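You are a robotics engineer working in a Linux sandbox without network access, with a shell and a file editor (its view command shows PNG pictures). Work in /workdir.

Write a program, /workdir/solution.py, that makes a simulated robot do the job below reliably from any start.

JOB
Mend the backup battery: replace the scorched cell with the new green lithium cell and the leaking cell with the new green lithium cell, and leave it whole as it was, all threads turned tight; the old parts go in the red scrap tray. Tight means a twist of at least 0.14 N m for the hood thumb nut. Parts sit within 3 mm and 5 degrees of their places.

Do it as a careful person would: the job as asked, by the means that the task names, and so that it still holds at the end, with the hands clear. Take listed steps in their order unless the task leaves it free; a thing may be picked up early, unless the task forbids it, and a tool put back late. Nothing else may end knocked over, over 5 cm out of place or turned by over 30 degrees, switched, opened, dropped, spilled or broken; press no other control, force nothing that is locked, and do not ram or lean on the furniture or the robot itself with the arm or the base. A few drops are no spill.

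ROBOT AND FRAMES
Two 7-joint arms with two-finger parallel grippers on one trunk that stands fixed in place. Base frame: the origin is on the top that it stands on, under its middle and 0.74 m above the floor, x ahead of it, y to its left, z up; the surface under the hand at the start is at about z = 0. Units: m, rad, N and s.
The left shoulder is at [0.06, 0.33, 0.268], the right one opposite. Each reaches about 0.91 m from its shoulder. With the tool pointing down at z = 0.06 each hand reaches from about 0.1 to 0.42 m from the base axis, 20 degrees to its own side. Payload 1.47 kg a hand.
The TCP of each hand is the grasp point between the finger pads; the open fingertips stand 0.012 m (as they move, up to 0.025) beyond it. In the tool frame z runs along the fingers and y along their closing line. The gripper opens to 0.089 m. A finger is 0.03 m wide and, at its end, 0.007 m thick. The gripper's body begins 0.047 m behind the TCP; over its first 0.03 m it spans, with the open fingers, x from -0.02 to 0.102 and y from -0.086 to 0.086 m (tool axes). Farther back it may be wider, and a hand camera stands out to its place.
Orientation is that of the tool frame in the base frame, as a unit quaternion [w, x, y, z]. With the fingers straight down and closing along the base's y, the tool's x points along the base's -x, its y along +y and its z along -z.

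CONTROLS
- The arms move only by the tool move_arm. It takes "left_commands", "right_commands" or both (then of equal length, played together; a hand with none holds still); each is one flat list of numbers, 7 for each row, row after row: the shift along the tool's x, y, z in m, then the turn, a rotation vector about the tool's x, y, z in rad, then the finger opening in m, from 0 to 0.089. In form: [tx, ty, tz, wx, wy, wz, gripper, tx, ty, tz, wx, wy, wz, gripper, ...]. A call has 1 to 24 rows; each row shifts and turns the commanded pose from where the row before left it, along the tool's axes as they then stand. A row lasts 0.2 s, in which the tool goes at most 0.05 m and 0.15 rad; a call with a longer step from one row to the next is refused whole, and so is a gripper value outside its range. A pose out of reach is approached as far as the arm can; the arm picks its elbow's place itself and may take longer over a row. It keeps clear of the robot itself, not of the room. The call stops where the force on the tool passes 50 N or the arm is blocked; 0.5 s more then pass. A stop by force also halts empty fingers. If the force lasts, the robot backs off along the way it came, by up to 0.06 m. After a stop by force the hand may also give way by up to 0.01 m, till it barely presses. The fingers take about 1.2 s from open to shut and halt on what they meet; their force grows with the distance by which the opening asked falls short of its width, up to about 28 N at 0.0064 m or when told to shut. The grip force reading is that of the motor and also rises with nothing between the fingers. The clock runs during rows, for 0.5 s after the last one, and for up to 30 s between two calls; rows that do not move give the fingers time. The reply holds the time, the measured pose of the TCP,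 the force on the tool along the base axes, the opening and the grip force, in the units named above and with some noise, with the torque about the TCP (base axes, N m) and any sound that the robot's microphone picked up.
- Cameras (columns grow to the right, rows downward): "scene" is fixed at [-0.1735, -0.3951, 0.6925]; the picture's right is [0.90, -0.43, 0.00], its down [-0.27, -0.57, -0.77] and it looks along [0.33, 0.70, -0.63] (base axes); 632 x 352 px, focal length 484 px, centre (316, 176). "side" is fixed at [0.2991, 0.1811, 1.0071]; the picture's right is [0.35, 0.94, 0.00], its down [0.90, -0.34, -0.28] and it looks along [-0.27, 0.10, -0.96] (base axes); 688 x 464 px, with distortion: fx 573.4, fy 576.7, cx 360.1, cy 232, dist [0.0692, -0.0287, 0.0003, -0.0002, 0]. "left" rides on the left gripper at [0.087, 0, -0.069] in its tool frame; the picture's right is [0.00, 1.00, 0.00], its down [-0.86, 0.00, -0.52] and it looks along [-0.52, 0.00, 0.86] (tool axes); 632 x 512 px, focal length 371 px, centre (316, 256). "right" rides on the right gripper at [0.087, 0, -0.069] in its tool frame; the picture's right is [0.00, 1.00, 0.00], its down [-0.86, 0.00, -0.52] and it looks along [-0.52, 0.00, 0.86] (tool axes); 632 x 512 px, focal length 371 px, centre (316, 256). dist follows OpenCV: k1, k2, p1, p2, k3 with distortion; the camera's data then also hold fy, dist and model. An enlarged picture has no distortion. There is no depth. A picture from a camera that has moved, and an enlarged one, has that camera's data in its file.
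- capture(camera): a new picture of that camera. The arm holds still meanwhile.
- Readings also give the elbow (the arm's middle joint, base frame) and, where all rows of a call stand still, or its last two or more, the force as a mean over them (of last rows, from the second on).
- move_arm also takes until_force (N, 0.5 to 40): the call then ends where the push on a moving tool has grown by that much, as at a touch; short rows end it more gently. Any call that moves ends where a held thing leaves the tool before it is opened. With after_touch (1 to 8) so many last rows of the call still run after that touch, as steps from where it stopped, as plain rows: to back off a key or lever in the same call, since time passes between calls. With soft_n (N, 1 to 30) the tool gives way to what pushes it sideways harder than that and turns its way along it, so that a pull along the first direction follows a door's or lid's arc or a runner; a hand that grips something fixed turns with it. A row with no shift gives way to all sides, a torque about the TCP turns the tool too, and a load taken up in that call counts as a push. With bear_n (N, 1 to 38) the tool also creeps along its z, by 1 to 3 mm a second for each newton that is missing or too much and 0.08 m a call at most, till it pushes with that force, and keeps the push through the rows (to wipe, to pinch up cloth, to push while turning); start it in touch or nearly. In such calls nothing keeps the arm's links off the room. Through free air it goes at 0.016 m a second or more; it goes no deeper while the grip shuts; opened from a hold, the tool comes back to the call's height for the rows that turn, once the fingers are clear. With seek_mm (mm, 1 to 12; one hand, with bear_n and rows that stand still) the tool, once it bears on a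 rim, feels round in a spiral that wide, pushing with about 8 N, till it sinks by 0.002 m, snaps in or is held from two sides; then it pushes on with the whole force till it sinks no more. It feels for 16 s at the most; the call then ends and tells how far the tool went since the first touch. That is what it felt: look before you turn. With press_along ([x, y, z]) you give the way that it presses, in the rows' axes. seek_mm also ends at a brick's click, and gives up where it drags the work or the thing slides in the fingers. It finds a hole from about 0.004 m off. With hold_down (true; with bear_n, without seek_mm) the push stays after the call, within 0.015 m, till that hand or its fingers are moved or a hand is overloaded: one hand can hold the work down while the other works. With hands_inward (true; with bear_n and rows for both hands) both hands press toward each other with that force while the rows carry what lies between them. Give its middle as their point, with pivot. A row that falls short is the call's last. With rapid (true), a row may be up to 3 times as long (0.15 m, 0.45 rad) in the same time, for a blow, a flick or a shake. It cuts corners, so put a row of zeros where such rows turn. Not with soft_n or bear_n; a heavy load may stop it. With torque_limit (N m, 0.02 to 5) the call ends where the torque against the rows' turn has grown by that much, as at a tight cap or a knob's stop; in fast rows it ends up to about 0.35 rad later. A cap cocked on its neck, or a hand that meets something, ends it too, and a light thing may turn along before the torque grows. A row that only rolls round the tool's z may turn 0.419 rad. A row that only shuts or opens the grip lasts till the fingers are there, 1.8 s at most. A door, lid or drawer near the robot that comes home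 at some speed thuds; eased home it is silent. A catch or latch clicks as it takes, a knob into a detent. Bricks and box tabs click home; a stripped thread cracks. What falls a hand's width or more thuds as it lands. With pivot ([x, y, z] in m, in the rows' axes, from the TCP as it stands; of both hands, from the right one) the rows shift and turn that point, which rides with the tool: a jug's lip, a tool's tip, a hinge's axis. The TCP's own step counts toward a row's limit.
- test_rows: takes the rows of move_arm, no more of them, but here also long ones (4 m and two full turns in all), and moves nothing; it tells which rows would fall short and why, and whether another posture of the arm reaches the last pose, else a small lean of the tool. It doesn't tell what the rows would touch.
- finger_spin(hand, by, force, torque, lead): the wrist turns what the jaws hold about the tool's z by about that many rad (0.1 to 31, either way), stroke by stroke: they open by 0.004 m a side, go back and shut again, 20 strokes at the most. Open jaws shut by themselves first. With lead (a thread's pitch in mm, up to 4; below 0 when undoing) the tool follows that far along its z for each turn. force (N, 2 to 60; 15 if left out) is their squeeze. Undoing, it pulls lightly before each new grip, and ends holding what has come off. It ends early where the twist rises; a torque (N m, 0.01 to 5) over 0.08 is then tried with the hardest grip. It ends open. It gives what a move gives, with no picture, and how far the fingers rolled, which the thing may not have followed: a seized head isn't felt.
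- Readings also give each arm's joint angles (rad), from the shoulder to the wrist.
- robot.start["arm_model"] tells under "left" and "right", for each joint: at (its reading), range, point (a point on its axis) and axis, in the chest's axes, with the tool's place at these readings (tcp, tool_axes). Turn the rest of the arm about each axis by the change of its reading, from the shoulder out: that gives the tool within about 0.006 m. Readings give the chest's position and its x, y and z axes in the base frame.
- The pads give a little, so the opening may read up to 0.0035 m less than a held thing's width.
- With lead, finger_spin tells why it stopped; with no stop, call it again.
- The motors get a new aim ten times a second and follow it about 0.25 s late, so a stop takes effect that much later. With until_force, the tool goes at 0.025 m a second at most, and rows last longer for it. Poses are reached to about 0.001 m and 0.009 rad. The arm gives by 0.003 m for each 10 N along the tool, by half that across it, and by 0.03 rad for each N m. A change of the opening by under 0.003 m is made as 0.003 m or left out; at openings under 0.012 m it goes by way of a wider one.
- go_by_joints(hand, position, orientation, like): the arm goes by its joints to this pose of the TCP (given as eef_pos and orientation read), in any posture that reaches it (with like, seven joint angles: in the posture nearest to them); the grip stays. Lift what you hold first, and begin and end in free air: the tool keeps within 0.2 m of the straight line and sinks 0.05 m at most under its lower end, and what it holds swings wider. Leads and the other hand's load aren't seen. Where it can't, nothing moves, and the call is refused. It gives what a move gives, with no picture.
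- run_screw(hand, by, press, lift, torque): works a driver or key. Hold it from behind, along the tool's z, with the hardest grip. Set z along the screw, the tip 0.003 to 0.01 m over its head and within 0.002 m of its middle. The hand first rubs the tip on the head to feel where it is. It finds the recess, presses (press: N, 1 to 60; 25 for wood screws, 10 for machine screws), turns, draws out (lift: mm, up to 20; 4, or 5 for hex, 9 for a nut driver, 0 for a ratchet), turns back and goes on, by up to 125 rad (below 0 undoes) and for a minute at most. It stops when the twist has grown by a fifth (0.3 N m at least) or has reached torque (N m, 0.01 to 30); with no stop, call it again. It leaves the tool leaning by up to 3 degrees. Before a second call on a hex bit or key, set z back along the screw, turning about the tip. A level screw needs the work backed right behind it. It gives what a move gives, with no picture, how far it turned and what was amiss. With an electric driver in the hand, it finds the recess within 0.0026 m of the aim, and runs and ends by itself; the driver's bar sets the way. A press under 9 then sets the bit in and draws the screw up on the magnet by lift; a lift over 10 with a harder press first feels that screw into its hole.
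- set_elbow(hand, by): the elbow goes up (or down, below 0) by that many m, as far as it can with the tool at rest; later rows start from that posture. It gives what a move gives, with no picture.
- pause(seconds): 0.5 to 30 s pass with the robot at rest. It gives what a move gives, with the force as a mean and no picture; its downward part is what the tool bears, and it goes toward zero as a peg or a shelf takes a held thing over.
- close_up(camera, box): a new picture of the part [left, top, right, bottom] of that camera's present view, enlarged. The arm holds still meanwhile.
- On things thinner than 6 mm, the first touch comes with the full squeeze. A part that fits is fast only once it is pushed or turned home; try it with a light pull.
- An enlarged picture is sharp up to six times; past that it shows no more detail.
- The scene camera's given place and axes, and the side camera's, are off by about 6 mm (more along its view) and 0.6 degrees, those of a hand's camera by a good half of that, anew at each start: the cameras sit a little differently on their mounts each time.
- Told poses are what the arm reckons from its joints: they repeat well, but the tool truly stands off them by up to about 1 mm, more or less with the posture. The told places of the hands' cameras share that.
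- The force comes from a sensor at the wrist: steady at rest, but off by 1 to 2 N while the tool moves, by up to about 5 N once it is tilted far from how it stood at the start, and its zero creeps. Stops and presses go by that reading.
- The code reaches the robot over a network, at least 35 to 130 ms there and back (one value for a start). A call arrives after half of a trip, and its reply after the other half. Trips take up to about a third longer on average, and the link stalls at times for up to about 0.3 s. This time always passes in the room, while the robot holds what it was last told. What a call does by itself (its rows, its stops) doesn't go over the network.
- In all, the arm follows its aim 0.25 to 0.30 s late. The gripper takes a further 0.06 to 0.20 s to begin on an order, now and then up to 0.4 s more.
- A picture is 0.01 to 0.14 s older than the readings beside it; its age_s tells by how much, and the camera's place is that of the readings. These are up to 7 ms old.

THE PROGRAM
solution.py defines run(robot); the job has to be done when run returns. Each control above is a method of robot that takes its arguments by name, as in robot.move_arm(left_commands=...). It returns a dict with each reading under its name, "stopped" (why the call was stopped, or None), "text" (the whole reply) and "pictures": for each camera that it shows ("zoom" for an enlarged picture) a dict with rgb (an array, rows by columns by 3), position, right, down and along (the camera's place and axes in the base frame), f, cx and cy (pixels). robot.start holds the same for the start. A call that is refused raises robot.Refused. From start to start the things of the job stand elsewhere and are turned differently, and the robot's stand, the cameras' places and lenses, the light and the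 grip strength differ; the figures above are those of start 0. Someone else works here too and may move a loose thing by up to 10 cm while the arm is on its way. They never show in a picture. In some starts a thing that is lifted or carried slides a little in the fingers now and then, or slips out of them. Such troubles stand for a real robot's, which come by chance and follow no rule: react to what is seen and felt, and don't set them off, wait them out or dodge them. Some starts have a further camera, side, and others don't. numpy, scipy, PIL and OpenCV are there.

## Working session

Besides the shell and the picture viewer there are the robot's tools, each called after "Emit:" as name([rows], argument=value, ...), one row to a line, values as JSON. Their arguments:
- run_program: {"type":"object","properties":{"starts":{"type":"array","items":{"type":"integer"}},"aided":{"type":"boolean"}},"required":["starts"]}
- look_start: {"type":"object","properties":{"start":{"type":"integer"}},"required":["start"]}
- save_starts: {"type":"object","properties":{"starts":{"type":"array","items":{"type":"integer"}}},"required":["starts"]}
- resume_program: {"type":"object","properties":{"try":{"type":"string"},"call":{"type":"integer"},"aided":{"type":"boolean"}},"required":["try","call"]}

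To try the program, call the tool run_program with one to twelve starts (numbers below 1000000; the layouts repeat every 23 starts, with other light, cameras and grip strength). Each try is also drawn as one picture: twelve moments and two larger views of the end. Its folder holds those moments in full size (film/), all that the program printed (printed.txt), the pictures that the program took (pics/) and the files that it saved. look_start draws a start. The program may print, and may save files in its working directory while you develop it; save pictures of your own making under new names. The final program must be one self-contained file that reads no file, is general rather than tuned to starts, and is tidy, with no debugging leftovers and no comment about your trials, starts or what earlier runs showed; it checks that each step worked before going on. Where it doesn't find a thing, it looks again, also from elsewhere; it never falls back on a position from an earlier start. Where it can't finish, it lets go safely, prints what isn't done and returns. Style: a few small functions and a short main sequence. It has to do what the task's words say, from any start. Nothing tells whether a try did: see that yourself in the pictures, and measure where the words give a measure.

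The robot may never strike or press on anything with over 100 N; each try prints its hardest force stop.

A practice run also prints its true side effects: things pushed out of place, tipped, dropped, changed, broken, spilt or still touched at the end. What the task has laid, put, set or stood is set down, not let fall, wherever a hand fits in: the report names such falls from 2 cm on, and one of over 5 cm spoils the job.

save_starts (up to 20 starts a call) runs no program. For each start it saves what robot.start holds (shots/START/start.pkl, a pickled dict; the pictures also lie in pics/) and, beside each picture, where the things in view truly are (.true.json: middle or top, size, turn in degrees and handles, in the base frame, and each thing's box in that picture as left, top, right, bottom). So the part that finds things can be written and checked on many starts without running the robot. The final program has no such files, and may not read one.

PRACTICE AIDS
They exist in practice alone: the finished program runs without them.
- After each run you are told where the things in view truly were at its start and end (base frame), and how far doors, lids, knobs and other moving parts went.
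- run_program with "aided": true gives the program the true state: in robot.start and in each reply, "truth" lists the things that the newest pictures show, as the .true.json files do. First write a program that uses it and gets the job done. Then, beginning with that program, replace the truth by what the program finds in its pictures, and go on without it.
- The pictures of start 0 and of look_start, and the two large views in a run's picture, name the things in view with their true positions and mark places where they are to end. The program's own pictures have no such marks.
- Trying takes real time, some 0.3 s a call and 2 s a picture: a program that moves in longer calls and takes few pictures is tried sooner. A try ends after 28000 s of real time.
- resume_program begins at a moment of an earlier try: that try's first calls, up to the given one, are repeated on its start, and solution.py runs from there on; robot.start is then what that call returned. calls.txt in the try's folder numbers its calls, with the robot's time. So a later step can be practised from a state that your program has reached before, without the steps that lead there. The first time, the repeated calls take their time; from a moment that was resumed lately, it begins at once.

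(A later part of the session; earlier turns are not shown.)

```bash
cd /workdir && cat src/d_work.py
```

```text
SURVEY = [(0.25, 0.52, -70), (0.30, 0.28, -90), (0.28, 0.05, -110), (0.30, -0.15, -180), (0.40, 0.02, -180),
          (0.45, 0.26, -180), (0.36, 0.50, -180), (0.29, 0.36, -260), (0.28, 0.12, -270), (0.26, -0.12, -270)]
PAD, SPARE, EYE = 0.014, 0.016, np.array([0.087, 0, -0.069])
# Grips of a lying cell or nut: the hand's yaw against its top end, the tilt, the distance from that end and an offset.
RAISING_GRIPS = {"cell": [(0, -0.96, 0.025, 0), (np.pi, 0.44, 0.025, 0), (0, -0.84, 0.015, 0), (np.pi, 0.44, 0.013, 0)],
                 "nut": [(0, -0.96, 0.0045, 0), (np.pi, 0.44, 0.0045, -0.008)]}


def lying_grasp(part, pose, yaw, tilt, along, offset, roll=0.0):
    tool = tool_pose(apply(pose, np.array([0, 0, -along])), np.arctan2(pose[1, 2], pose[0, 2]) + yaw, tilt)
    return part.tool_at(pose, inv(tool @ shift(offset, 0, -PAD)) @ pose @ turn(z=roll))


def lying_grasps(part, pose):
    """Grasps from which a round part can be stood up; then those that only bring it to a better place."""
    def strain(tool):
        off_middle, too_near = radius(tool[:3, 3], part.middle(pose)[:2]), max(0, 0.22 - radius(wrist(tool)))
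        return tool[2, 2] + 5 * (off_middle + too_near) + 0.03 * awkwardness(tool) + abs(tool[2, 1])

    alongs, offsets = (np.arange(0.002, 0.065, 0.0075), [0]) if part.cell else ([0.0045], (0, 0.006, -0.006, 0.012, -0.012))
    sides = itertools.product((0, np.pi), (0, 0.13, -0.13, 0.28, -0.28, 0.44, -0.5), alongs, offsets, (0, 0.18, -0.18))
    ends = itertools.product((np.pi / 2, -np.pi / 2), (0, 0.14, -0.14, 0.28, -0.28, 0.44, -0.6, -0.8, -0.96),
                             [-part.centre[2]], (0, 0.01, -0.01))
    raising, sides, ends = ([lying_grasp(part, pose, *grip) for grip in grips]
                            for grips in (RAISING_GRIPS[part.shape], sides, ends))
    return raising + sorted(sides, key=strain) + sorted(ends, key=strain)


def grasps(part, pose):
    """Tool poses that hold the part at that pose, the plainest first."""
    if part.round and abs(pose[2, 2]) < 0.97:
        return lying_grasps(part, pose)
    top, edge = pose @ shift(z=part.hold), 0.02 if part.kind == "battery" else 0.006
    ways = [(0, 0), (0, 1), (0, -1), (0.26, 0), (0.52, 0), (0.52, 1), (-0.52, -1), (-0.26, 0), (0.13, 0), (-0.13, 0)]
    if part.kind == "nut":
        ways += [*itertools.product((0, 0.13, -0.13), (2, -2)), (0.26, 2), (-0.26, -2), (0.52, 2)]
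    if pose[2, 2] < 0:
        ways, top = [(-0.96, 0), (0.44, -1.3)] * part.round + ways, pose @ shift(z=max(part.low[2], -0.012)) @ turn(x=np.pi)
    groups = [spins(top, 24 if part.round and not (part.cell and part.mounted) else 2)]
    if part.kind == "board" and pose[2, 2] > 0:
        groups += [spins(top @ other, 2) for other in (shift(z=0.002) @ turn(z=np.pi / 2), shift(STUD), shift(-STUD))]
    elif part.entry and not part.round:
        groups += [spins(top @ shift(along), 2) for along in (0.035, -0.035, 0.07, -0.07)]
    holds = [tool_pose((0, 0, 0), 0, tilt) @ shift(off * edge, 0, -PAD) for tilt, off in ways]
    return [part.tool_at(pose, inv(tool) @ pose) for frames in groups for hold in holds
            for tool in sorted((frame @ hold for frame in frames), key=awkwardness)]


class Worker:
    """The left arm with its camera, at work on the bench."""

    def __init__(self, robot):
        self.robot, self.arm, self.right, self.bench = robot, Arm(robot, "left"), Arm(robot, "right"), Bench()
        self.held = self.grip = self.wood = self.free_force = None
        self.margin, self.beyond_reach = 0.004, []

    def load(self):
        return apply(self.grip, self.held.body) if self.held else np.zeros((0, 3))

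    def hand(self):
        """Points on the hand, with the room that it needs to let go."""
        return hand_points(self.held.span(self.grip) + SPARE if self.held else self.arm.opening)

    def lack(self, poses):
        """How much higher the hand and its load have to be to pass at each of these poses; tall things are passed closely."""
        points = np.vstack([self.hand(), self.load()])
        wide, close = (self.bench.overlap(points, poses, margin, self.held) for margin in (0.024, 0.008))
        return np.maximum(0, np.where(wide < Room.TALL, wide, close) + 0.012)

    def has_room(self, poses, part, margin):
        """Whether the hand fits at each of these poses, where the fingers may be round that part."""
        return (awkwardness(poses) < MOST_ROLL) & (self.bench.overlap(self.hand(), poses, margin, part) <= 0)

    def grazes_column(self, poses):
        """Whether the load would come too near the arm's column; the arm keeps only its hand clear of it."""
        load = self.load()
        gaps = [radius(apply(pose, load)).min(initial=1) for pose in (self.arm.aim, *poses)]
        return min(gaps) < min(0.068 if self.held is self.bench.battery else 0.085, gaps[0] - 0.003)

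    def path(self, goal, part=None):
        """A clear way to the goal, or None; a load is carried as low as can be."""
        failed = any(abs(goal - pose).max() < 0.02 for pose in self.beyond_reach)
        if failed or not self.has_room(goal[None], part or self.held, self.margin)[0]:
            return None
        low, high = sorted((self.arm.aim[2, 3], goal[2, 3]))
        for height in (low, high) if self.held and high - low > 0.02 else (high,):
            level = route(self.arm.aim, goal, height)[:-1]
            poses = [shift(z=lift) @ pose for lift, pose in zip(maximum_filter1d(self.lack(level), 3), level)] + [goal]
            if max(pose[2, 3] for pose in poses) < 0.45 and not self.grazes_column(poses) and self.arm.reaches(poses):
                return poses
        return None

    def check_hold(self):
        if self.arm.read("gripper_width") < 0.006:
            raise Trouble(f"the {self.held.kind} has left the fingers")

    def follow(self, poses, pace=None, **limits):
        stop = self.arm.move(poses, pace or (0.02 if self.held else 0.045), **limits)
        if self.held:
            self.bench.update(self.held, self.arm.pose() @ self.grip)
            self.check_hold()
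        if stop == "out of reach":
            self.beyond_reach.append(poses[-1])
        if stop:
            raise Trouble(f"the arm stopped: {stop.split(';')[0]}")
        if len(poses) > 1:
            self.arm.straighten()

    def rise(self, height):
        """Goes straight up, or a little outward if the arm's column is in the way."""
        goal = shift(z=height) @ self.arm.aim
        blocked = radius(goal[:3, 3]) < 0.16 and not self.arm.reaches([goal])
        self.follow([outward(goal, 0.3 * height * blocked)], pace=0.01, until_force=12)

    def approach(self, goal, part=None):
        poses = self.path(goal, part)
        if poses is None:
            raise Trouble("there is no clear way down")
        self.follow(poses[:-1])

    def descend(self, goal, part=None):
        self.approach(goal, part)
        if radius(goal[:3, 3]) < 0.195 and goal[2, 3] < 0.1 and goal[2, 2] < -0.99:
            self.arm.swing_aside()
        self.follow([goal], pace=0.01, until_force=4)
        self.free_force = self.arm.felt()
        note("   arrived", to_step(inv(goal) @ self.arm.pose()) * 1000)

    def picture(self, *hidden):
        fingers = finger_boxes(self.arm.read("gripper_width"))
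        hidden = [apply(self.arm.pose(), points) for points in [*fingers, *hidden] if len(points)]
        return self.robot.capture(camera="left")["pictures"]["left"], hidden

    def view(self, *hidden):
        picture, hidden = self.picture(*hidden)
        return View(picture, self.wood, hidden)

    def views_from(self, spots, count):
        views = []
        for spot in spots:
            poses = self.path(spot) if len(views) < count else None
            if poses:
                self.follow(poses)
                views.append(self.view(self.load()))
        return views

    def hidden(self, part, spot):
        """The share of a part that the fingers and their load would hide from the camera there."""
        rays = [points - EYE for points in (apply(inv(spot) @ part.pose, self.bench.marks(part)[:, :3]),
                                            np.vstack([*finger_boxes(self.arm.read("gripper_width")), self.load()]))]
        sights, blocked = (ray / norm(ray, axis=1, keepdims=True) for ray in rays)
        return np.mean((sights @ blocked.T).max(1) > np.cos(0.035))

    def locate(self, part, goal):
        """Looks at a part from two low places beside the goal and refines its pose."""
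        asides = (0.09, 0.13, 0.06) if self.held and not self.held.round else (0.05, 0.1, 0.01)
        level = [goal @ shift(y=side * aside) for aside in asides for side in (1, -1)]
        if part.fallen():
            level = sorted(spins(tool_pose(part.middle(part.pose) + (0, 0, 0.02), 0), 5), key=awkwardness)[:4] + level
        spots = [(shift(z=lift + more) @ spot, lift + more + 0.045 * (i // 2)) for more in (0, 0.06)
                 for i, (spot, lift) in enumerate(zip(level, np.maximum(0.04, self.lack(level))))]
        spots.sort(key=lambda spot: spot[1] + 0.25 * self.hidden(part, spot[0]))
        views = self.views_from([spot for spot, _ in spots], 2 + (len(level) > 6))
        self.bench.check(part, views)
        return views

    def survey(self):
        """Looks over the whole bench; the first time it also calibrates the camera."""
        self.arm.unfold()
        self.arm.fingers(WIDE)
        pictures = []
        for x, y, yaw in SURVEY + rng.uniform(-1, 1, (len(SURVEY), 3)) * (0.015, 0.015, 10):
            poses = route(self.arm.aim, tool_pose((x, y, HIGH), np.radians(yaw)), max(HIGH, self.arm.aim[2, 3]))
            if self.arm.reaches(poses):
                self.follow(poses)
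                pictures.append(self.picture())
        self.wood = wood_colour(pictures)
        views = [View(picture, self.wood, hidden) for picture, hidden in pictures]
        if not View.calibrated:
            self.bench.take_stock(views, [self.bench.battery])
            nuts = sorted((nut.pose[:3, 3] for nut in self.bench.nuts), key=radius, reverse=True)
            views += self.views_from([tool_pose((*nut[:2], z), bearing(nut) - roll * np.pi / 2) for nut in nuts
                                      for z, roll in ((0.22, 3), (0.22, 2), (0.22, 1), (0.14, 1), (0.14, 2), (0.14, 3))], 6)
            self.bench.update(self.bench.battery, calibrate(views, nuts))
            self.bench.check(self.bench.battery, views[-3:])
        self.bench.take_stock(views, self.bench.parts)

    def choose(self, part, wanted=lambda tool: True):
        """The first grasp of a part that is in reach, with the fingers set for it, narrowly if need be; or None."""
        if part.pose is None:
            raise Trouble(f"the {part.kind} is not to be seen")
        for (spare, self.margin), tool in itertools.product(((SPARE, 0.004), (SPARE / 2, 0.0)), grasps(part, part.pose)):
            self.arm.opening = part.span(inv(tool) @ part.pose) + spare
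            if wanted(tool) and self.path(tool, part):
                self.arm.fingers(self.arm.opening)
                return tool
        return None

    def shut_on(self, part):
        if not -0.004 < self.arm.fingers(0.0) - part.span(inv(self.arm.aim) @ part.pose) < 0.002:
            part.lost = True
            raise Trouble(f"the fingers missed the {part.kind}")

    def take(self, part):
        """Shuts the fingers, which centres the part between them, and lifts it clear."""
        self.shut_on(part)
        self.held, self.grip = part, inv(self.arm.pose()) @ part.pose
        if abs(self.grip[1, 2]) < 0.7:
            askew, step = np.arctan2(-self.grip[1, 0], self.grip[1, 1]), np.pi if part.round else np.pi / 2
            self.grip = self.grip @ turn(z=askew - step * round(askew / step))
        self.grip[1, 3] -= part.middle(self.grip)[1]
        if part.mounted:
            self.draw_out()
        else:
            self.rise(0.012)

    def draw_out(self):
        """Lifts the held part off the battery, unless it proves to be fast there."""
        part, low = self.held, self.arm.aim
        part.mounted = False
        self.rise(0.012 + part.entry)
        if (self.free_force - self.arm.felt())[2] > 2.5:
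            self.follow([low], pace=0.002)
            self.held, part.mounted = None, True
            raise Trouble(f"the {part.kind} is fast on the battery")

    def reach(self, part, tool):
        """Brings the open fingers round a part and looks whether it is still there."""
        self.descend(tool, part)
        view, sight = self.view(), np.linspace(apply(tool, EYE), part.pose[:3, 3], 30)
        quality = fit(self.bench.marks(part), [view], part.pose, part.spread(part.pose, 0.002, 0.001, 0.02))[1]
        note("   between", quality)
        in_view = part.mounted or not part.fallen() and self.bench.overlap(sight, [np.eye(4)], 0.004, part)[0] <= 0
        if quality < (0.28 if part.pose[2, 2] > 0.7 else 0.2) and in_view:
            raise Trouble(f"the {part.kind} is not between the fingers")
        return view

    def pick(self, part, wanted=lambda tool: True):
        def grasp():
            tool = self.choose(part, wanted)
            if tool is None:
                raise OutOfReach(f"the {part.kind} is out of reach")
            return tool

        views = self.locate(part, grasp())
        views.append(self.reach(part, grasp()))
        if part.fallen() and part.kind == "nut":
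            axis = part.pose[:3, 2]
            self.bench.check(part, views)
            if axis @ part.pose[:3, 2] < 0:
                self.rise(0.04)
                self.reach(part, grasp())
        self.take(part)

    def check_grip(self):
        """Looks whether the held part has slid along or down in the fingers, and allows for it."""
        tool, views, marks = self.arm.pose(), [self.view()], self.bench.marks(self.held)
        axes = abs(self.grip[:3, :3]).T
        fits = [fit(marks, views, tool @ self.grip, np.r_[axes @ (along, 0.0008, down), axes @ (0, 0.01, 0.005)], 1500)
                for along, down in ((0.0015, 0.0015), (0.01 + self.held.high[0] / 2, 0.0015), (0.0015, 0.02))]
        pose, quality = max(fits, key=lambda found: found[1])
        note("   grip", self.held.kind, fits[0][1], quality, tool[:3, :3].T @ (pose - tool @ self.grip)[:3, 3] * 1000)
        slid = quality > max(fits[0][1] + 0.05, 0.3)
        if slid:
            self.grip = inv(tool) @ pose
            note("   SLID")
        return slid

    def lower(self, z, force):
        """Goes straight down towards that height until a touch; returns how far above it the hand is."""
        self.arm.move([shift(z=z - 0.01 - self.arm.aim[2, 3]) @ self.arm.aim], pace=0.002, until_force=force)
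        self.check_hold()
        note("   lower", True, (self.arm.pose()[2, 3] - z) * 1000)
        return self.arm.pose()[2, 3] - z

    def let_go(self, rise=0.04):
        part, self.held = self.held, None
        self.arm.fingers(part.span(self.grip) + SPARE)
        self.rise(rise)

    def put(self, goal, seated=False):
        """Lowers the held part to the goal, feeling its way into a seat, lets go and looks at it."""
        part, tool = self.held, self.held.tool_at(goal, self.grip)
        slack = 0.0045 if seated else 0.022 if part.lost else 0.009
        self.descend(shift(z=0.006 + part.entry if seated else 0.003 + slack) @ tool)
        short = self.lower(tool[2, 3], 4)
        for feel in (False, True, False, True):
            if seated and short > slack:
                if feel and self.check_grip():
                    tool = part.tool_at(goal, self.grip)
                elif feel:
                    self.arm.send([np.zeros(6)] * 3, 1.0, bear_n=5, seek_mm=3, press_along=(-self.arm.aim[2, :3]).tolist())
                short = self.lower(tool[2, 3], 6)
        if short > slack:
            if seated:
                self.draw_out()
            raise Trouble(f"the {part.kind} does not go down")
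        landed = goal.copy()
        landed[:2, 3] = (self.arm.pose() @ self.grip)[:2, 3]
        self.bench.update(part, landed)
        part.mounted = seated
        self.let_go()
        if seated:
            self.locate(part, tool)
        else:
            self.bench.check(part, [self.view()])

    def options(self, goals, grips, margin):
        """Goals for the held part that are in reach with each of these grips; of the later ones few are tried."""
        goals = np.reshape(goals, (-1, 4, 4))
        for grip in grips:
            goals = goals[self.has_room(self.held.tool_at(goals, grip), self.held, margin)]
        picks = {int(len(goals) ** power) - 1 for power in np.linspace(0, 1, 40)}
        return (goal for i, goal in enumerate(goals)
                if i in picks and all(self.path(self.held.tool_at(goal, grip)) for grip in grips))

    def reachable(self, *choices, margin=0.004):
        """The first goal in reach, if need be from higher up. A choice holds goals, and grips that should follow."""
        for look_ahead in (True, True, False):
            for goals, *later in choices:
                for goal in self.options(goals, [self.grip, *later * look_ahead], margin):
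                    return goal
            self.arm.unfold()
        raise Trouble(f"there is no place for the {self.held.kind}")

    def park(self, wanted=lambda goal: True):
        """Sets the held part down on a free spot: upright, or else so that it can be turned further next."""
        part = self.held
        self.check_grip()
        choices = [[list(filter(wanted, self.bench.free_poses(part, part.upright, self.grip)))]]
        for rest in [part.lying] * part.round + [part.flipped] * (not part.cell):
            for rest, way in itertools.product(spins(rest, 2), RAISING_GRIPS.get(part.shape, [])[:2] or [None]):
                later = inv(lying_grasp(part, rest, *way)) @ rest if way else self.grip
                goals = self.bench.free_poses(part, rest, self.grip)
                choices.append([[goal for goal in goals if radius(wrist(goal @ inv(later))) > 0.26], later])
        goal = self.reachable(*choices, margin=0.012)
        self.approach(part.tool_at(goal, self.grip))
        self.check_grip()
        self.put(goal)
```

```bash
cd /workdir && cat src/e_job.py; cat dev/stub.sh; cat dev/build.py
```

```text
def stroke(worker, nut):
    """The widest clear stroke round a nut, as the tool's pose at its start and the angle to turn."""
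    point, step = nut.pose[:3, 3] + (0, 0, nut.hold + PAD), np.pi / 12
    poses = {k: tool_pose(point, bearing(point) - k * step) for k in range(3, 22)}
    clear = {k for k, pose in poses.items() if worker.bench.overlap(worker.hand(), [pose], 0.008, nut)[0] <= 0}
    spans = [range(low, low + count + 1) for count in (12, 10, 8, 6, 4)
             for low in sorted(clear, key=lambda low: abs(low + count / 2 - 12))]
    for span in filter(clear.issuperset, spans):
        way = worker.path(poses[span[0]], nut)
        if way and worker.arm.reaches(way + [poses[k] for k in span[2::2]]):
            return poses[span[0]], (len(span) - 1) * step
    raise Trouble("there is no room to turn the nut")


def reach_nut(worker, nut):
    """Brings the open fingers round a nut, at the start of a stroke; returns that pose and the stroke's angle."""
    worker.arm.fingers(nut.width + SPARE)
    worker.locate(nut, stroke(worker, nut)[0])
    start, angle = stroke(worker, nut)
    worker.reach(nut, start)
    return start, angle


def wind_to(worker, nut, start, angle):
    """Opens the fingers and rolls them to that angle of the stroke, at the nut's present height."""
    arm = worker.arm
    arm.fingers(nut.width + 0.01)
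    roll(worker, wrist_roll(start) + angle - wrist_roll(arm.aim))
    goal = start @ turn(z=angle)
    goal[2, 3] = nut.pose[2, 3] + nut.hold + PAD
    worker.follow([goal])


def roll(worker, angle, **limit):
    """Rolls the wrist; tells whether the torque limit ended it."""
    count = int(abs(angle) / 0.4) + 1
    stop = worker.arm.send([np.r_[np.zeros(5), angle / count]] * count, **limit)
    if stop and "torque grew" not in stop:
        raise Trouble(f"the wrist stopped: {stop}")
    return bool(stop)


def advance(nut, angle):
    """Follows the nut along its thread."""
    rise = np.clip(nut.seat[2, 3] - angle * PITCH / (2 * np.pi), NUT_TOP, NUT_TOP + THREAD) - nut.seat[2, 3]
    nut.seat, nut.pose = shift(z=rise) @ nut.seat, shift(z=rise) @ nut.pose


def unscrew(worker, nut):
    start, angle = reach_nut(worker, nut)
    turns = (NUT_TOP + THREAD - nut.seat[2, 3]) / PITCH + 1.2
    for _ in range(int(turns * 2 * np.pi / angle) + 1):
        wind_to(worker, nut, start, angle)
        worker.shut_on(nut)
        roll(worker, -angle)
        advance(nut, -angle)
    wind_to(worker, nut, start, angle / 2)
    worker.take(nut)


def pull_tight(worker, nut, start, angle, wanted):
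    """Turns the nut on in small steps; tells whether two in a row met the wanted twist."""
    wind_to(worker, nut, start, 0)
    empty, twists = worker.arm.felt()[5], [0, 0]
    worker.shut_on(nut)
    while min(twists[-2:]) < wanted and 0.075 * (len(twists) - 2) < min(angle, 1.5):
        roll(worker, 0.075)
        twists.append(worker.arm.read("ft_torque")[2] - empty)
    note("   twists", np.array(twists[2:]))
    return min(twists[-2:]) >= wanted


def tighten(worker, nut):
    start, angle = reach_nut(worker, nut)
    wanted, tight = 0.22, False
    for _ in range(int(10 * 2 * np.pi / angle)):
        wind_to(worker, nut, start, 0)
        worker.shut_on(nut)
        seated = roll(worker, angle, torque_limit=0.12)
        advance(nut, wrist_roll(worker.arm.aim) - wrist_roll(start))
        if seated:
            tight, wanted = pull_tight(worker, nut, start, angle, wanted), max(0.18, wanted - 0.01)
        if tight:
            break
    worker.arm.fingers(nut.width + SPARE)
    worker.rise(0.04)
    if not tight:
        raise Trouble("the nut does not get tight")
    nut.seat[2, 3] = NUT_TOP
    worker.locate(nut, start)
    if not worker.bench.seated(nut):
        raise Trouble("the nut is not down")


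def turn_over(worker):
    """Lets the right hand roll the held hood or board right side up, and takes it back by its top."""
    part, right = worker.held, worker.right
    goals = spins(shift(0.3, 0.27, 0.3) @ turn(z=np.pi / 2) @ part.flipped, 2)
    offer = max((goal @ inv(worker.grip) for goal in goals), key=lambda tool: tool[1, 0])
    worker.approach(offer)
    worker.follow([offer])
    worker.check_grip()
    part.pose, rest, joints = worker.arm.pose() @ worker.grip, right.aim, right.read("joint angles")
    middle = apply(part.pose, np.array([0, 0, -0.008 * (part.kind == "hood")]))
    end = tool_pose(middle - (0, part.high[0], 0), -np.pi / 2, -np.pi / 2)
    way = [end @ shift(z=-0.06), end, end @ turn(z=np.pi / 2), end @ turn(z=np.pi)]
    if not right.reaches(way):
        way[2] = end @ turn(z=-np.pi / 2)
    try:
        if not right.reaches(way) or right.move(way[:2], until_force=10) or right.fingers(0.0) < 0.03:
            raise Trouble(f"the right hand cannot take the {part.kind}")
        worker.let_go(0.07)
        right.move(way[2:])
        rolled = right.pose() @ inv(end) @ part.pose
        part.pose = fit(part.marks, [worker.view()], rolled, (0.008, 0.005, 0.008, 0.2, 0.1, 0.1), 2000)[0]
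        note("   rolled", to_step(inv(rolled) @ part.pose) * 1000)
        worker.arm.fingers(part.width + SPARE)
        worker.follow([max(grasps(part, part.pose)[:2], key=lambda tool: tool[1, 0])], until_force=5)
        worker.shut_on(part)
    finally:
        right.fingers(WIDE)
        right.move([right.aim @ shift(z=-0.08)])
        right.take_posture(rest, joints)
    worker.take(part)


def ways_out(worker, part):
    """Level steps over free bench that bring a part to where the hand has room for it, the roomiest first."""
    body, heights, tools = apply(part.pose, part.body), worker.bench.heights(part, 0.004), np.array(grasps(part, part.pose)[::5])
    steps = np.vstack([circle(length, count=16 if part.round else 4)[:, :3] for length in (0.025, 0.05, 0.08)])
    steps = apply(turn(z=yaw_of(part.pose)), steps)
    swept = body + np.linspace(0 * steps, steps, 6)[:, :, None]
    blocked = (heights[worker.bench.room.cells(swept)] > body[:, 2].min() + 0.004).sum(2)
    steps = steps[blocked.max(0) <= blocked[0] + 0.005 * len(body)]
    worker.arm.opening = part.width + SPARE
    room = np.array([worker.has_room(shift(*step) @ tools, part, 0.004).mean() * rng.uniform(0.8, 1) for step in steps])
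    return [steps[i] for i in np.argsort(-room) if room[i] > 0 and body[:, 2].max() < 0.045]


def fingertip_ways(part, step):
    """Tool poses along a push from behind the part, or along a roll under the fingertips; and which of the two it is."""
    middle, ahead = part.middle(part.pose), step / norm(step)
    behind = ahead * (((apply(part.pose, part.body) - middle) @ ahead).min() - 0.02)
    lines = [(np.linspace(behind, behind + step + 0.012 * ahead, 5), False)]
    if part.round and abs(part.pose[2, 2]) < 0.3 and abs(part.pose[:3, 2] @ ahead) < 0.4:
        lines.append((np.linspace(0, 0.04 * ahead, 5) + (0, 0, 0.008 + part.width / 2), True))
    yaws = np.arctan2(step[1], step[0]) + np.arange(8) * np.pi / 4
    for (line, rolls), tilt, yaw in itertools.product(lines, (0, 0.28, -0.28, 0.5, -0.5, -0.9), yaws):
        yield np.array([tool_pose(middle + place, yaw, tilt) @ shift(z=-finger_reach(0)) for place in line]), rolls


def nudge(worker, part):
    """Gets a low part out of a tight spot with the shut fingertips."""
    arm, steps = worker.arm, ways_out(worker, part)
    worker.rise(0.03)
    arm.fingers(0.0)
    for way, rolls in (found for step in steps for found in fingertip_ways(part, step)):
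        path = worker.has_room(way, part, 0.002).all() and worker.path(way[0], part)
        if path and arm.reaches(path + [shift(z=-0.012 * rolls) @ way[0], way[-1]]):
            worker.descend(way[0], part)
            press = {"bear_n": 4, "press_along": (-arm.aim[2, :3]).tolist()} if rolls else {"until_force": 3}
            arm.send([np.zeros(6)] * 6 * rolls, 1.0, **press)
            arm.move([way[-1] @ inv(way[0]) @ arm.aim], 0.004, 1.0, **press)
            worker.rise(0.04)
            part.lose()
            return worker.survey()
    raise OutOfReach(f"the {part.kind} is out of reach")


def set_aside(worker, part):
    try:
        worker.pick(part)
    except OutOfReach:
        return nudge(worker, part)
    if not part.round and worker.grip[2, 2] > 0:
        turn_over(worker)
    worker.park()
    if part.pose[2, 2] > 0.999 and worker.arm.twisted():
        worker.arm.unfold()


def stand_ready(worker, part):
    """Sees to it that a loose part stands upright where the hand can take it from straight above."""
    def plain(tool):
        upright = tool[2, 2] < -0.999 and part.pose[2, 2] > 0.999
        return upright and worker.margin > 0 and radius(tool[:3, 3], part.pose[:2, 3]) < 0.008

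    for _ in range(10):
        if part.mounted or worker.choose(part, plain) is not None:
            return
        set_aside(worker, part)
    raise OutOfReach(f"the {part.kind} cannot be stood up")


def stand_up_spares(worker):
    """Prepares the new cells while the bench is still empty, as far as they are in reach."""
    for cell in sorted(worker.bench.spares, key=lambda cell: worker.choose(cell) is None) * 2:
        with contextlib.suppress(OutOfReach):
            stand_ready(worker, cell)


def next_spare(bench):
    """The new cell to go in next: one that stands ready, if there is one."""
    return min((cell for cell in bench.spares if cell.seat is None), key=lambda cell: cell.pose is None or cell.pose[2, 2] < 0.7)


def take_off(worker, part):
    if part.kind == "nut" and part.mounted:
        make_room(worker)
        unscrew(worker, part)
        worker.park()
    else:
        set_aside(worker, part)
    stand_ready(worker, part)


def mount(worker, part):
    battery = worker.bench.battery
    if part.mounted:
        worker.locate(part, grasps(part, part.pose)[0])
        if part.kind == "nut" or worker.bench.seated(part):
            return
    stand_ready(worker, part)
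    worker.pick(part, lambda tool: part.pose[2, 2] > 0.999
                and (part.round or worker.path(battery.pose @ part.seat @ inv(part.pose) @ tool, battery)))
    goals = spins(battery.pose @ part.seat, {"nut": 12, "new cell": 2}.get(part.kind, 1))
    goal = worker.reachable([sorted(goals, key=lambda goal: awkwardness(goal @ inv(worker.grip)))])
    seat = inv(battery.pose) @ goal
    worker.locate(battery, goal @ inv(worker.grip))
    if worker.check_grip() and part.round:
        raise Trouble(f"the {part.kind} has slid in the fingers")
    worker.put(battery.pose @ seat, seated=True)
    if not worker.bench.seated(part):
        raise Trouble(f"the {part.kind} is not in its seat")


def scrap(worker, cell):
    bench, tray = worker.bench, worker.bench.tray

    def scrapped():
        return cell.pose is not None and tray.covers(cell.middle(cell.pose) * (1, 1, 0.3))

    def place():
        heights = bench.heights(cell, 0.016)
        spots = apply(tray.pose, np.array([(0, 0.025, 0), (0, -0.025, 0), (0.02, 0, 0), (-0.02, 0, 0)]))
        goals = [goal for spot in sorted(spots, key=radius) if heights[bench.room.cells(spot)] < 0.01
                 for goal in spins(shift(*spot[:2], 0.004) @ cell.upright, 12)]
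        return worker.reachable([sorted(goals, key=lambda goal: awkwardness(goal @ inv(worker.grip)) // 0.6)])

    if tray.pose is None:
        raise Trouble("the tray is not to be seen")
    if not scrapped():
        stand_ready(worker, cell)
        worker.pick(cell)
        worker.locate(tray, place() @ inv(worker.grip))
        worker.check_grip()
        worker.put(place())
        bench.check(cell, worker.locate(tray, worker.arm.aim))
    if not scrapped():
        raise Trouble("the old cell is not in the tray")


def find_bad_cells(worker):
    """The scorched and the leaking cell: their rings are black and rust-coloured instead of white."""
    battery, cells = worker.bench.battery, worker.bench.cells
    worker.arm.fingers(WIDE)
    frames = sorted(spins(battery.pose, 2), key=awkwardness)
    spots = [frame @ tool_pose((0.02, y, z), 0) for z in (0.18, 0.24) for frame in frames for y in (0.03, -0.03)]
    views = worker.views_from(spots, 2)
    worker.bench.check(battery, views)
    rings = [np.vstack([view.sample(apply(cell.pose, circle(0.0054)[:, :3])) for view in views]) for cell in cells]
    if max(np.isnan(ring).mean() for ring in rings) > 0.6:
        raise Trouble("not all cells are in view")
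    red, yellow, light = np.nanmedian(rings, 1).T
    note("rings", red + yellow, light, np.isnan(rings).mean((1, 2)))
    rusty = red + yellow > 0.7
    order = [i for i in np.argsort(light) if not rusty[i]]
    if len(order) != 3 or light[order[1]] - light[order[0]] < 0.5:
        raise Trouble("the bad cells cannot be told from the good ones")
    return cells[order[0]], cells[rusty.argmax()]


def make_room(worker):
    """Moves the whole battery a little if it stands too near the robot or a tall thing for the hand to turn the nuts."""
    def spare_room(pose):
        return leeway[bench.room.cells(apply(pose, np.array([(-STUD, 0, 0), (STUD, 0, 0)])))].min()

    bench, battery = worker.bench, worker.bench.battery
    low = np.uint8((bench.room.heights < 0.16) | (Room.GRID[..., 0] < 0.2))
    to_tall = cv2.distanceTransform(low, cv2.DIST_L2, 5) * Room.STEP
    leeway = np.minimum.reduce([radius(Room.GRID) - 0.17, radius(Room.GRID, MAST) - 0.125, to_tall - 0.1])
    if all(nut.mounted for nut in bench.nuts) and spare_room(battery.pose) < 0:
        worker.pick(battery)
        if bench.home is None:
            bench.home = battery.pose @ shift(z=-battery.pose[2, 3])
        worker.park(lambda goal: spare_room(goal) > 0.015 and goal[:3, 0] @ bench.home[:3, 0] > 0.85)


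def put_back(worker):
    battery, home = worker.bench.battery, worker.bench.home
    if home is not None and norm(battery.pose[:2, 3] - home[:2, 3]) > 0.015:
        worker.pick(battery, lambda tool: worker.path(home @ inv(battery.pose) @ tool, battery))
        worker.approach(home @ inv(worker.grip))
        worker.check_grip()
        worker.put(home)


def free_hand(worker):
    """Sets down what the hand still holds, and lifts the open fingers clear."""
    if worker.held and worker.arm.fingers(0.0) > 0.006:
        worker.bench.room.stamp(apply(worker.arm.pose(), worker.load()) * (1, 1, 0.5), worker.bench.room.heights)
        worker.rise(0.035)
        worker.park()
    else:
        if worker.held:
            worker.held.lose()
        worker.held = None
        if worker.arm.opening == 0:
            worker.arm.fingers(min(WIDE, worker.arm.read("gripper_width") + SPARE))
        worker.rise(0.04)


def attempt(worker, step, *things):
    """Does a step; after a mishap it takes stock and tries again."""
    what = " ".join([step.__name__.replace("_", " "), *(thing.kind for thing in things if isinstance(thing, Part))])
    for count in range(8):
        note("=====", what, count, tag=what)
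        try:
            if count:
                free_hand(worker)
                worker.survey()
            return step(worker, *things)
        except Exception as trouble:
            print(f"{what}: {trouble}")
            if worker.held and count:
                worker.held.lost = True
            note("TROUBLE", trouble, "" if isinstance(trouble, Trouble) else __import__("traceback").format_exc())
    raise Trouble(what)


def clear_right_arm(worker):
    """Takes the right hand to the side, with the elbow set upright first so that it does not swing out."""
    right = worker.right
    right.move([shift(z=0.36 - right.aim[2, 3]) @ right.aim])
    right.take_posture(right.aim, [0.7, 0.1, 0, 1.7, 0, 1.4, -2.3])
    if right.move([tool_pose((0.36, -0.2, 0.36), -0.6), tool_pose((0.32, -0.42, 0.36), -1.57)]):
        raise Trouble("clear the right arm")


def mend(worker):
    bench = worker.bench
    clear_right_arm(worker)
    attempt(worker, Worker.survey)
    attempt(worker, stand_up_spares)
    for part in (*bench.nuts, bench.hood, bench.board):
        attempt(worker, take_off, part)
    for old in attempt(worker, find_bad_cells):
        attempt(worker, scrap, old)
        new = next_spare(bench)
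        new.seat, old.seat = old.seat, None
        attempt(worker, mount, new)
    for part in (bench.board, bench.hood):
        attempt(worker, mount, part)
    for nut in bench.nuts:
        attempt(worker, mount, nut)
        attempt(worker, tighten, nut)
    attempt(worker, put_back)


def run(robot):
    worker = Worker(robot)
    try:
        mend(worker)
        print("The battery is mended.")
    except Trouble as trouble:
        print(f"Not done: '{trouble}' and the steps after it.")
            free_hand(worker)
        if worker.held:
            worker.arm.move([shift(z=-0.3) @ worker.arm.aim], pace=0.005, until_force=4)
            worker.arm.fingers(worker.held.span(worker.grip) + SPARE)
    worker.arm.move([shift(z=HIGH - worker.arm.aim[2, 3]) @ worker.arm.aim])
#!/bin/bash
# usage: stub.sh ["extra python keyword args"]
cat > /workdir/solution.py <<F
import sys
sys.path.insert(0,'/workdir/dev')
import harness
def run(robot): harness.main(robot,$1)
F
import glob,re,ast
src=open('/workdir/dev/header.txt').read()+''.join(open(f).read() for f in sorted(glob.glob('/workdir/src/*.py')))
src=''.join(l for l in src.splitlines(True) if not re.match(r'\s*note\(',l))
ast.parse(src); assert 'note(' not in src
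open('/workdir/solution.py','w').write(src)
print(len(src.splitlines()),'lines; longest',max(map(len,src.splitlines())))
```

```bash
cd /workdir && cat dev/sub.py dev/trouble.sh dev/brief.sh dev/strip.py; ls runs/068_start722 | head; grep -n "=====\|TROUBLE\|DROP\|slip" runs/068_start722/log.txt | cut -c1-170 | head -50
```

```text
def sub(f,a,b,c=1):
    f={'a':'a_motion','b':'b_vision','c':'c_room','d':'d_work','e':'e_job'}.get(f,f); f='/workdir/src/%s.py'%f
    s=open(f).read(); assert s.count(a)>=1,(f,a); open(f,'w').write(s.replace(a,b) if c==0 else s.replace(a,b,c))
def between(f,a,b,new):
    f={'a':'a_motion','b':'b_vision','c':'c_room','d':'d_work','e':'e_job'}.get(f,f); f='/workdir/src/%s.py'%f
    s=open(f).read(); i=s.index(a); j=s.index(b,i+1) if b else len(s); open(f,'w').write(s[:i]+new+s[j:])
#!/bin/bash
# context of each trouble: RUN [lines before] [how many] [width]
grep -v -E '^#[0-9]+ (capture|[0-9/]+ set_)' /workdir/runs/$1/log.txt | sed 's/ J \[[^]]*\]//; s/stopped in row/row/; s/(left hand): //' | grep -m ${3:-99} -B ${2:-3} TROUBLE | cut -c1-${4:-170}
#!/bin/bash
grep -v -E '^#[0-9]+ ([0-9/]+ (move|set_)|capture)' "$1/log.txt" | cut -c1-${2:-150}
"""usage: strip.py RUN lo hi [step]: the hand pictures in that range of numbers."""
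import sys,glob,cv2,numpy as np
run,lo,hi=sys.argv[1],int(sys.argv[2]),int(sys.argv[3]); step=int(sys.argv[4]) if len(sys.argv)>4 else 1
F=sorted((int(f.split('/')[-1].split('_')[0]),f) for f in glob.glob(f'/workdir/runs/{run}/pics/*_left.png'))
out=[]
for n,f in [x for x in F if lo<=x[0]<=hi][::step][:20]:
    im=cv2.resize(cv2.imread(f),(300,243),interpolation=cv2.INTER_AREA); cv2.putText(im,str(n),(4,16),0,0.55,(0,255,255),2); out.append(im)
while len(out)%5: out.append(out[0]*0)
cv2.imwrite(sys.argv[5] if len(sys.argv)>5 else '/tmp/m.png',np.vstack([np.hstack(out[i:i+5]) for i in range(0,len(out),5)]))
calls.txt
data
film
film.png
log.txt
pics
printed.txt
solution.py
source.py
5:===== survey 0 @3
48:===== stand up spares 0 @41
59:===== take off nut 0 @113
204:===== take off nut 0 @258
317:===== take off hood 0 @370
353:===== take off board 0 @404
374:TROUBLE the board has left the fingers 
375:===== take off board 1 @426
427:TROUBLE the board is out of reach 
428:===== take off board 2 @468
482:TROUBLE the board is out of reach 
483:===== take off board 3 @507
552:TROUBLE the board is not where it should be 
553:===== take off board 4 @560
607:TROUBLE the board is out of reach 
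608:===== take off board 5 @599
678:TROUBLE the board is not where it should be 
679:===== take off board 6 @653
734:TROUBLE the board is out of reach 
735:===== take off board 7 @693
804:TROUBLE the board is not where it should be 
```

```bash
cd /workdir && cat dev/harness.py
```

```text
import time, pickle, numpy as np, builtins, os, glob, traceback, sys, shutil
_log=open('log.txt','w')
def log(*a): builtins.print(*a,file=_log,flush=True)
def fmt(x):
    if isinstance(x,(float,np.floating)): return '%.3f'%x
    if isinstance(x,np.ndarray): return '['+' '.join(('%.4f' if np.max(np.abs(x))<0.7 else '%.2f')%v for v in x.ravel())+']'
    return str(x)
STATE={'tag':'','worker':None,'proxy':None}
def note(*a,tag=None):
    if tag: STATE['tag']=tag; a=(*a,'@%d'%STATE['proxy'].n)
    log(*[fmt(x) for x in a])
class Done(BaseException): pass
class Proxy:
    def __init__(s,robot,n=0):
        s.r=robot; s.start=robot.start; s.Refused=robot.Refused; s.n=n; s.t0=time.time(); s.last=robot.start; s.tests=0; s.why=''
        os.makedirs('data',exist_ok=True)
    def __getattr__(s,name):
        f=getattr(s.r,name)
        def g(**k):
            s.n+=1
            try: r=f(**k)
            except s.Refused as e:
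                log('#%d'%s.n,name,'REFUSED',e); raise
            if name=='test_rows':
                if 'every row' not in r['text']: s.tests+=1; s.why=r['text'][:160].replace('\n',' ')
                return r
            if s.tests: log('   (%d tests failed; last: %s)'%(s.tests,s.why)); s.tests=0
            if name in('capture','close_up'):
                import cv2
                w=STATE['worker']; pic=dict(list(r['pictures'].values())[0]); pic['png']=cv2.imencode('.png',pic.pop('rgb'))[1]
                st=dict(wood=w.wood,mount=STATE['View'].mount,held=w.held and w.bench.parts.index(w.held),grip=w.grip,parts=[(p.kind,p.pose,p.mounted,p.seat) for p in w.bench.parts]) if w else {}
                pickle.dump(dict(pic=pic,truth=r.get('truth'),tag=STATE['tag'],state=st,reply={a:b for a,b in s.last.items() if a not in('pictures','truth','text','arm_model')}),open('data/%04d.pkl'%s.n,'wb'))
                log('#%d'%s.n,name)
            else:
                h='right' if ('right_commands' in k or k.get('hand')=='right') else 'left'
                s.last=r
                known=('time_s','left_','right_','chest','stopped')
                extra=[l[:150] for l in r['text'].split('\n') if l and not l.startswith(known) and 'joints allow' not in l and 'head pan' not in l and name!='set_elbow']
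                kk={a:b for a,b in k.items() if 'commands' not in a and a not in('like','orientation','hand','press_along')}
                n=len(k.get(h+'_commands',[]))//7
                log('#%d'%s.n,'%.0f/%.0f'%(r['time_s'],time.time()-s.t0),name[:4],h[0],n,kk or '','p',r[h+'_eef_pos'],'F',r[h+'_contact_force'],'Tz',r[h+'_ft_torque'][2],'w',r[h+'_gripper_width'],'J',[round(j,1) for j in r[h+'_joint angles']],('STOP '+r['stopped'][:70]) if r['stopped'] else '',*extra)
            return r
        return g
def main(robot,patch=None,resume=None,stop=999,drop=None,lose=None,scramble=None,slips=None):
    """resume=(run dir name, call number): skips the attempts before that call."""
    src='\n'.join(open(f).read() for f in sorted(glob.glob('/workdir/src/*.py')))
    open('source.py','w').write(src); STATE['stop']=stop.get(which(robot),999) if isinstance(stop,dict) else stop; STATE['drop']=drop
    G={'note':note,'__name__':'job'}; exec(compile(src,'source.py','exec'),G)
    init=G['Worker'].__init__
    def grab(self,r): init(self,r); STATE['worker']=self
    G['Worker'].__init__=grab; STATE['View']=G['View']
    p=Proxy(robot,resume[1] if resume else 0); STATE['proxy']=p
    att=G['attempt']; count=[0]
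    if scramble and not resume:
        import scramble as S
        try: S.scramble(G,p,which(robot),note,log,scramble)
        except Exception: log(traceback.format_exc()); print('SCRAMBLE FAILED'); return
    if resume: G['clear_right_arm']=lambda w:None
    def attempt(worker,step,*things):
        b=worker.bench; i=count[0]; count[0]+=1
        if resume:
            f='/workdir/runs/%s/data/after_%02d.pk'%(resume[0],i)
            if os.path.exists(f) and pickle.load(open(f,'rb'))['n']<=resume[1]:
                shutil.copy(f,'data/'); return restore(G,worker,f)
        if i>=STATE.get('stop',999): raise Done()
        if resume and lose and not STATE.get('lost'):
            STATE['lost']=1; q=things[0]; q.mounted=False; q.lose(); worker.survey()
        res=att(worker,step,*things); import resource; log('rss',resource.getrusage(resource.RUSAGE_SELF).ru_maxrss//1024,'cpu %.0f'%time.process_time())
        pickle.dump(dict(n=p.n,res=[b.parts.index(q) for q in res] if isinstance(res,(list,tuple)) else (res and b.parts.index(res)),home=b.home,parts=[dict(vars(q)) for q in b.parts],heights=b.room and b.room.heights,wood=worker.wood,mount=G['View'].mount,aim=worker.arm.aim,opening=worker.arm.opening),open('data/after_%02d.pk'%i,'wb'))
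        return res
    G['attempt']=attempt
    if patch: patch(G)
    if slips: slipping(G,which(robot),slips)
    if drop: inject(G,list(drop.get(which(robot),[])) if isinstance(drop,dict) else list(drop))
    try: G['run'](p)
    except Done: log('DONE')
    except Exception:
        log(traceback.format_exc()); raise
def restore(G,worker,file):
    s=pickle.load(open(file,'rb')); b=worker.bench
    for q,d in zip(b.parts,s['parts']): q.pose,q.mounted,q.seat=d['pose'],d['mounted'],d['seat']
    b.home=s.get('home'); b.room=G['Room']([]); b.room.heights=s['heights']; worker.wood=s['wood']; G['View'].mount=s['mount']; G['View'].calibrated=True; worker.arm.opening=s['opening']
    if b.first_views is None:
        from load import shots
        run=file.split('/')[3]; run=STATE.get('first',run)
        b.first_views=[G['View'](d['pic'],s['wood']) for d in shots(run,0,40)][:10]
    return [b.parts[i] for i in s['res']] if isinstance(s['res'],list) else (s['res'] and b.parts[s['res']])

def inject(G,plan):
    """plan: (kind, mode, value): at the next park of that kind, drop it with a tilt, or lay it upside down."""
    park=G['Worker'].park; shift,turn=G['shift'],G['turn']
    def hooked(w,*a):
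        if plan and w.held.kind==plan[0][0]:
            kind,mode,val=plan.pop(0); part=w.held; note('INJECT',kind,mode,val)
            if mode=='flip':
                f=part.flipped; part.flipped=part.upright
                try: G['turn_over'](w)
                finally: part.flipped=f
                park(w); part.lose(); raise G['Trouble']('injected flip')
            if mode=='beside':
                B=w.bench.battery.pose; d,h,tilt=val; up=shift(z=0.02)@w.arm.aim; off=min((B[:3,1]*d,-B[:3,1]*d),key=lambda o:G['radius'](B[:3,3]+o))
                if d<0: off=-off
                g=shift(*off)@up; g[2,3]=max(g[2,3],0.15); g2=g.copy(); g2[2,3]=h
                w.follow([up,g,g2@turn(y=tilt)]); w.arm.fingers(part.width+0.012); w.arm.felt(); w.arm.move([g]); w.arm.fingers(0.0); w.check_hold()
            goal=w.reachable([w.bench.free_poses(part,part.upright,w.grip)],margin=0.012)@G['inv'](w.grip)
            tilt,height,dx,dy=val
            w.approach(goal); w.follow([shift(dx,dy,height+0.08)@goal,shift(dx,dy,height)@goal@turn(y=tilt)])
            w.arm.fingers(0.06); w.arm.felt(); w.arm.fingers(0.0); w.check_hold()
        return park(w,*a)
    G['Worker'].park=hooked

def which(robot):
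    import re
    m=re.search(r'start(\d+)',os.getcwd()); log('cwd',os.getcwd())
    return int(m.group(1)) if m else -1

def slipping(G,n,plan):
    """plan: kinds to drop, each once, at a random point of a random carry."""
    R=np.random.default_rng(n+11); plan=list(plan.get(n,plan.get(None)) if isinstance(plan,dict) else plan); send=G['Arm'].send
    def hooked(arm,steps,trust=0.0,**limits):
        w=STATE['worker']
        if w and arm is w.arm and w.held and w.held.kind in plan and len(steps)>=5 and not limits and R.uniform()<(0.6 if w.held.kind=='old cell' else 0.3):
            plan.remove(w.held.kind); k=int(R.integers(1,len(steps))); send(arm,steps[:k],trust)
            note('INJECT slip',w.held.kind,arm.pose()[:3,3]); arm.fingers(w.held.span(w.grip)+0.008); arm.felt(); arm.fingers(0.0)
            return 'the held thing left the tool'
        return send(arm,steps,trust,**limits)
    G['Arm'].send=hooked
```

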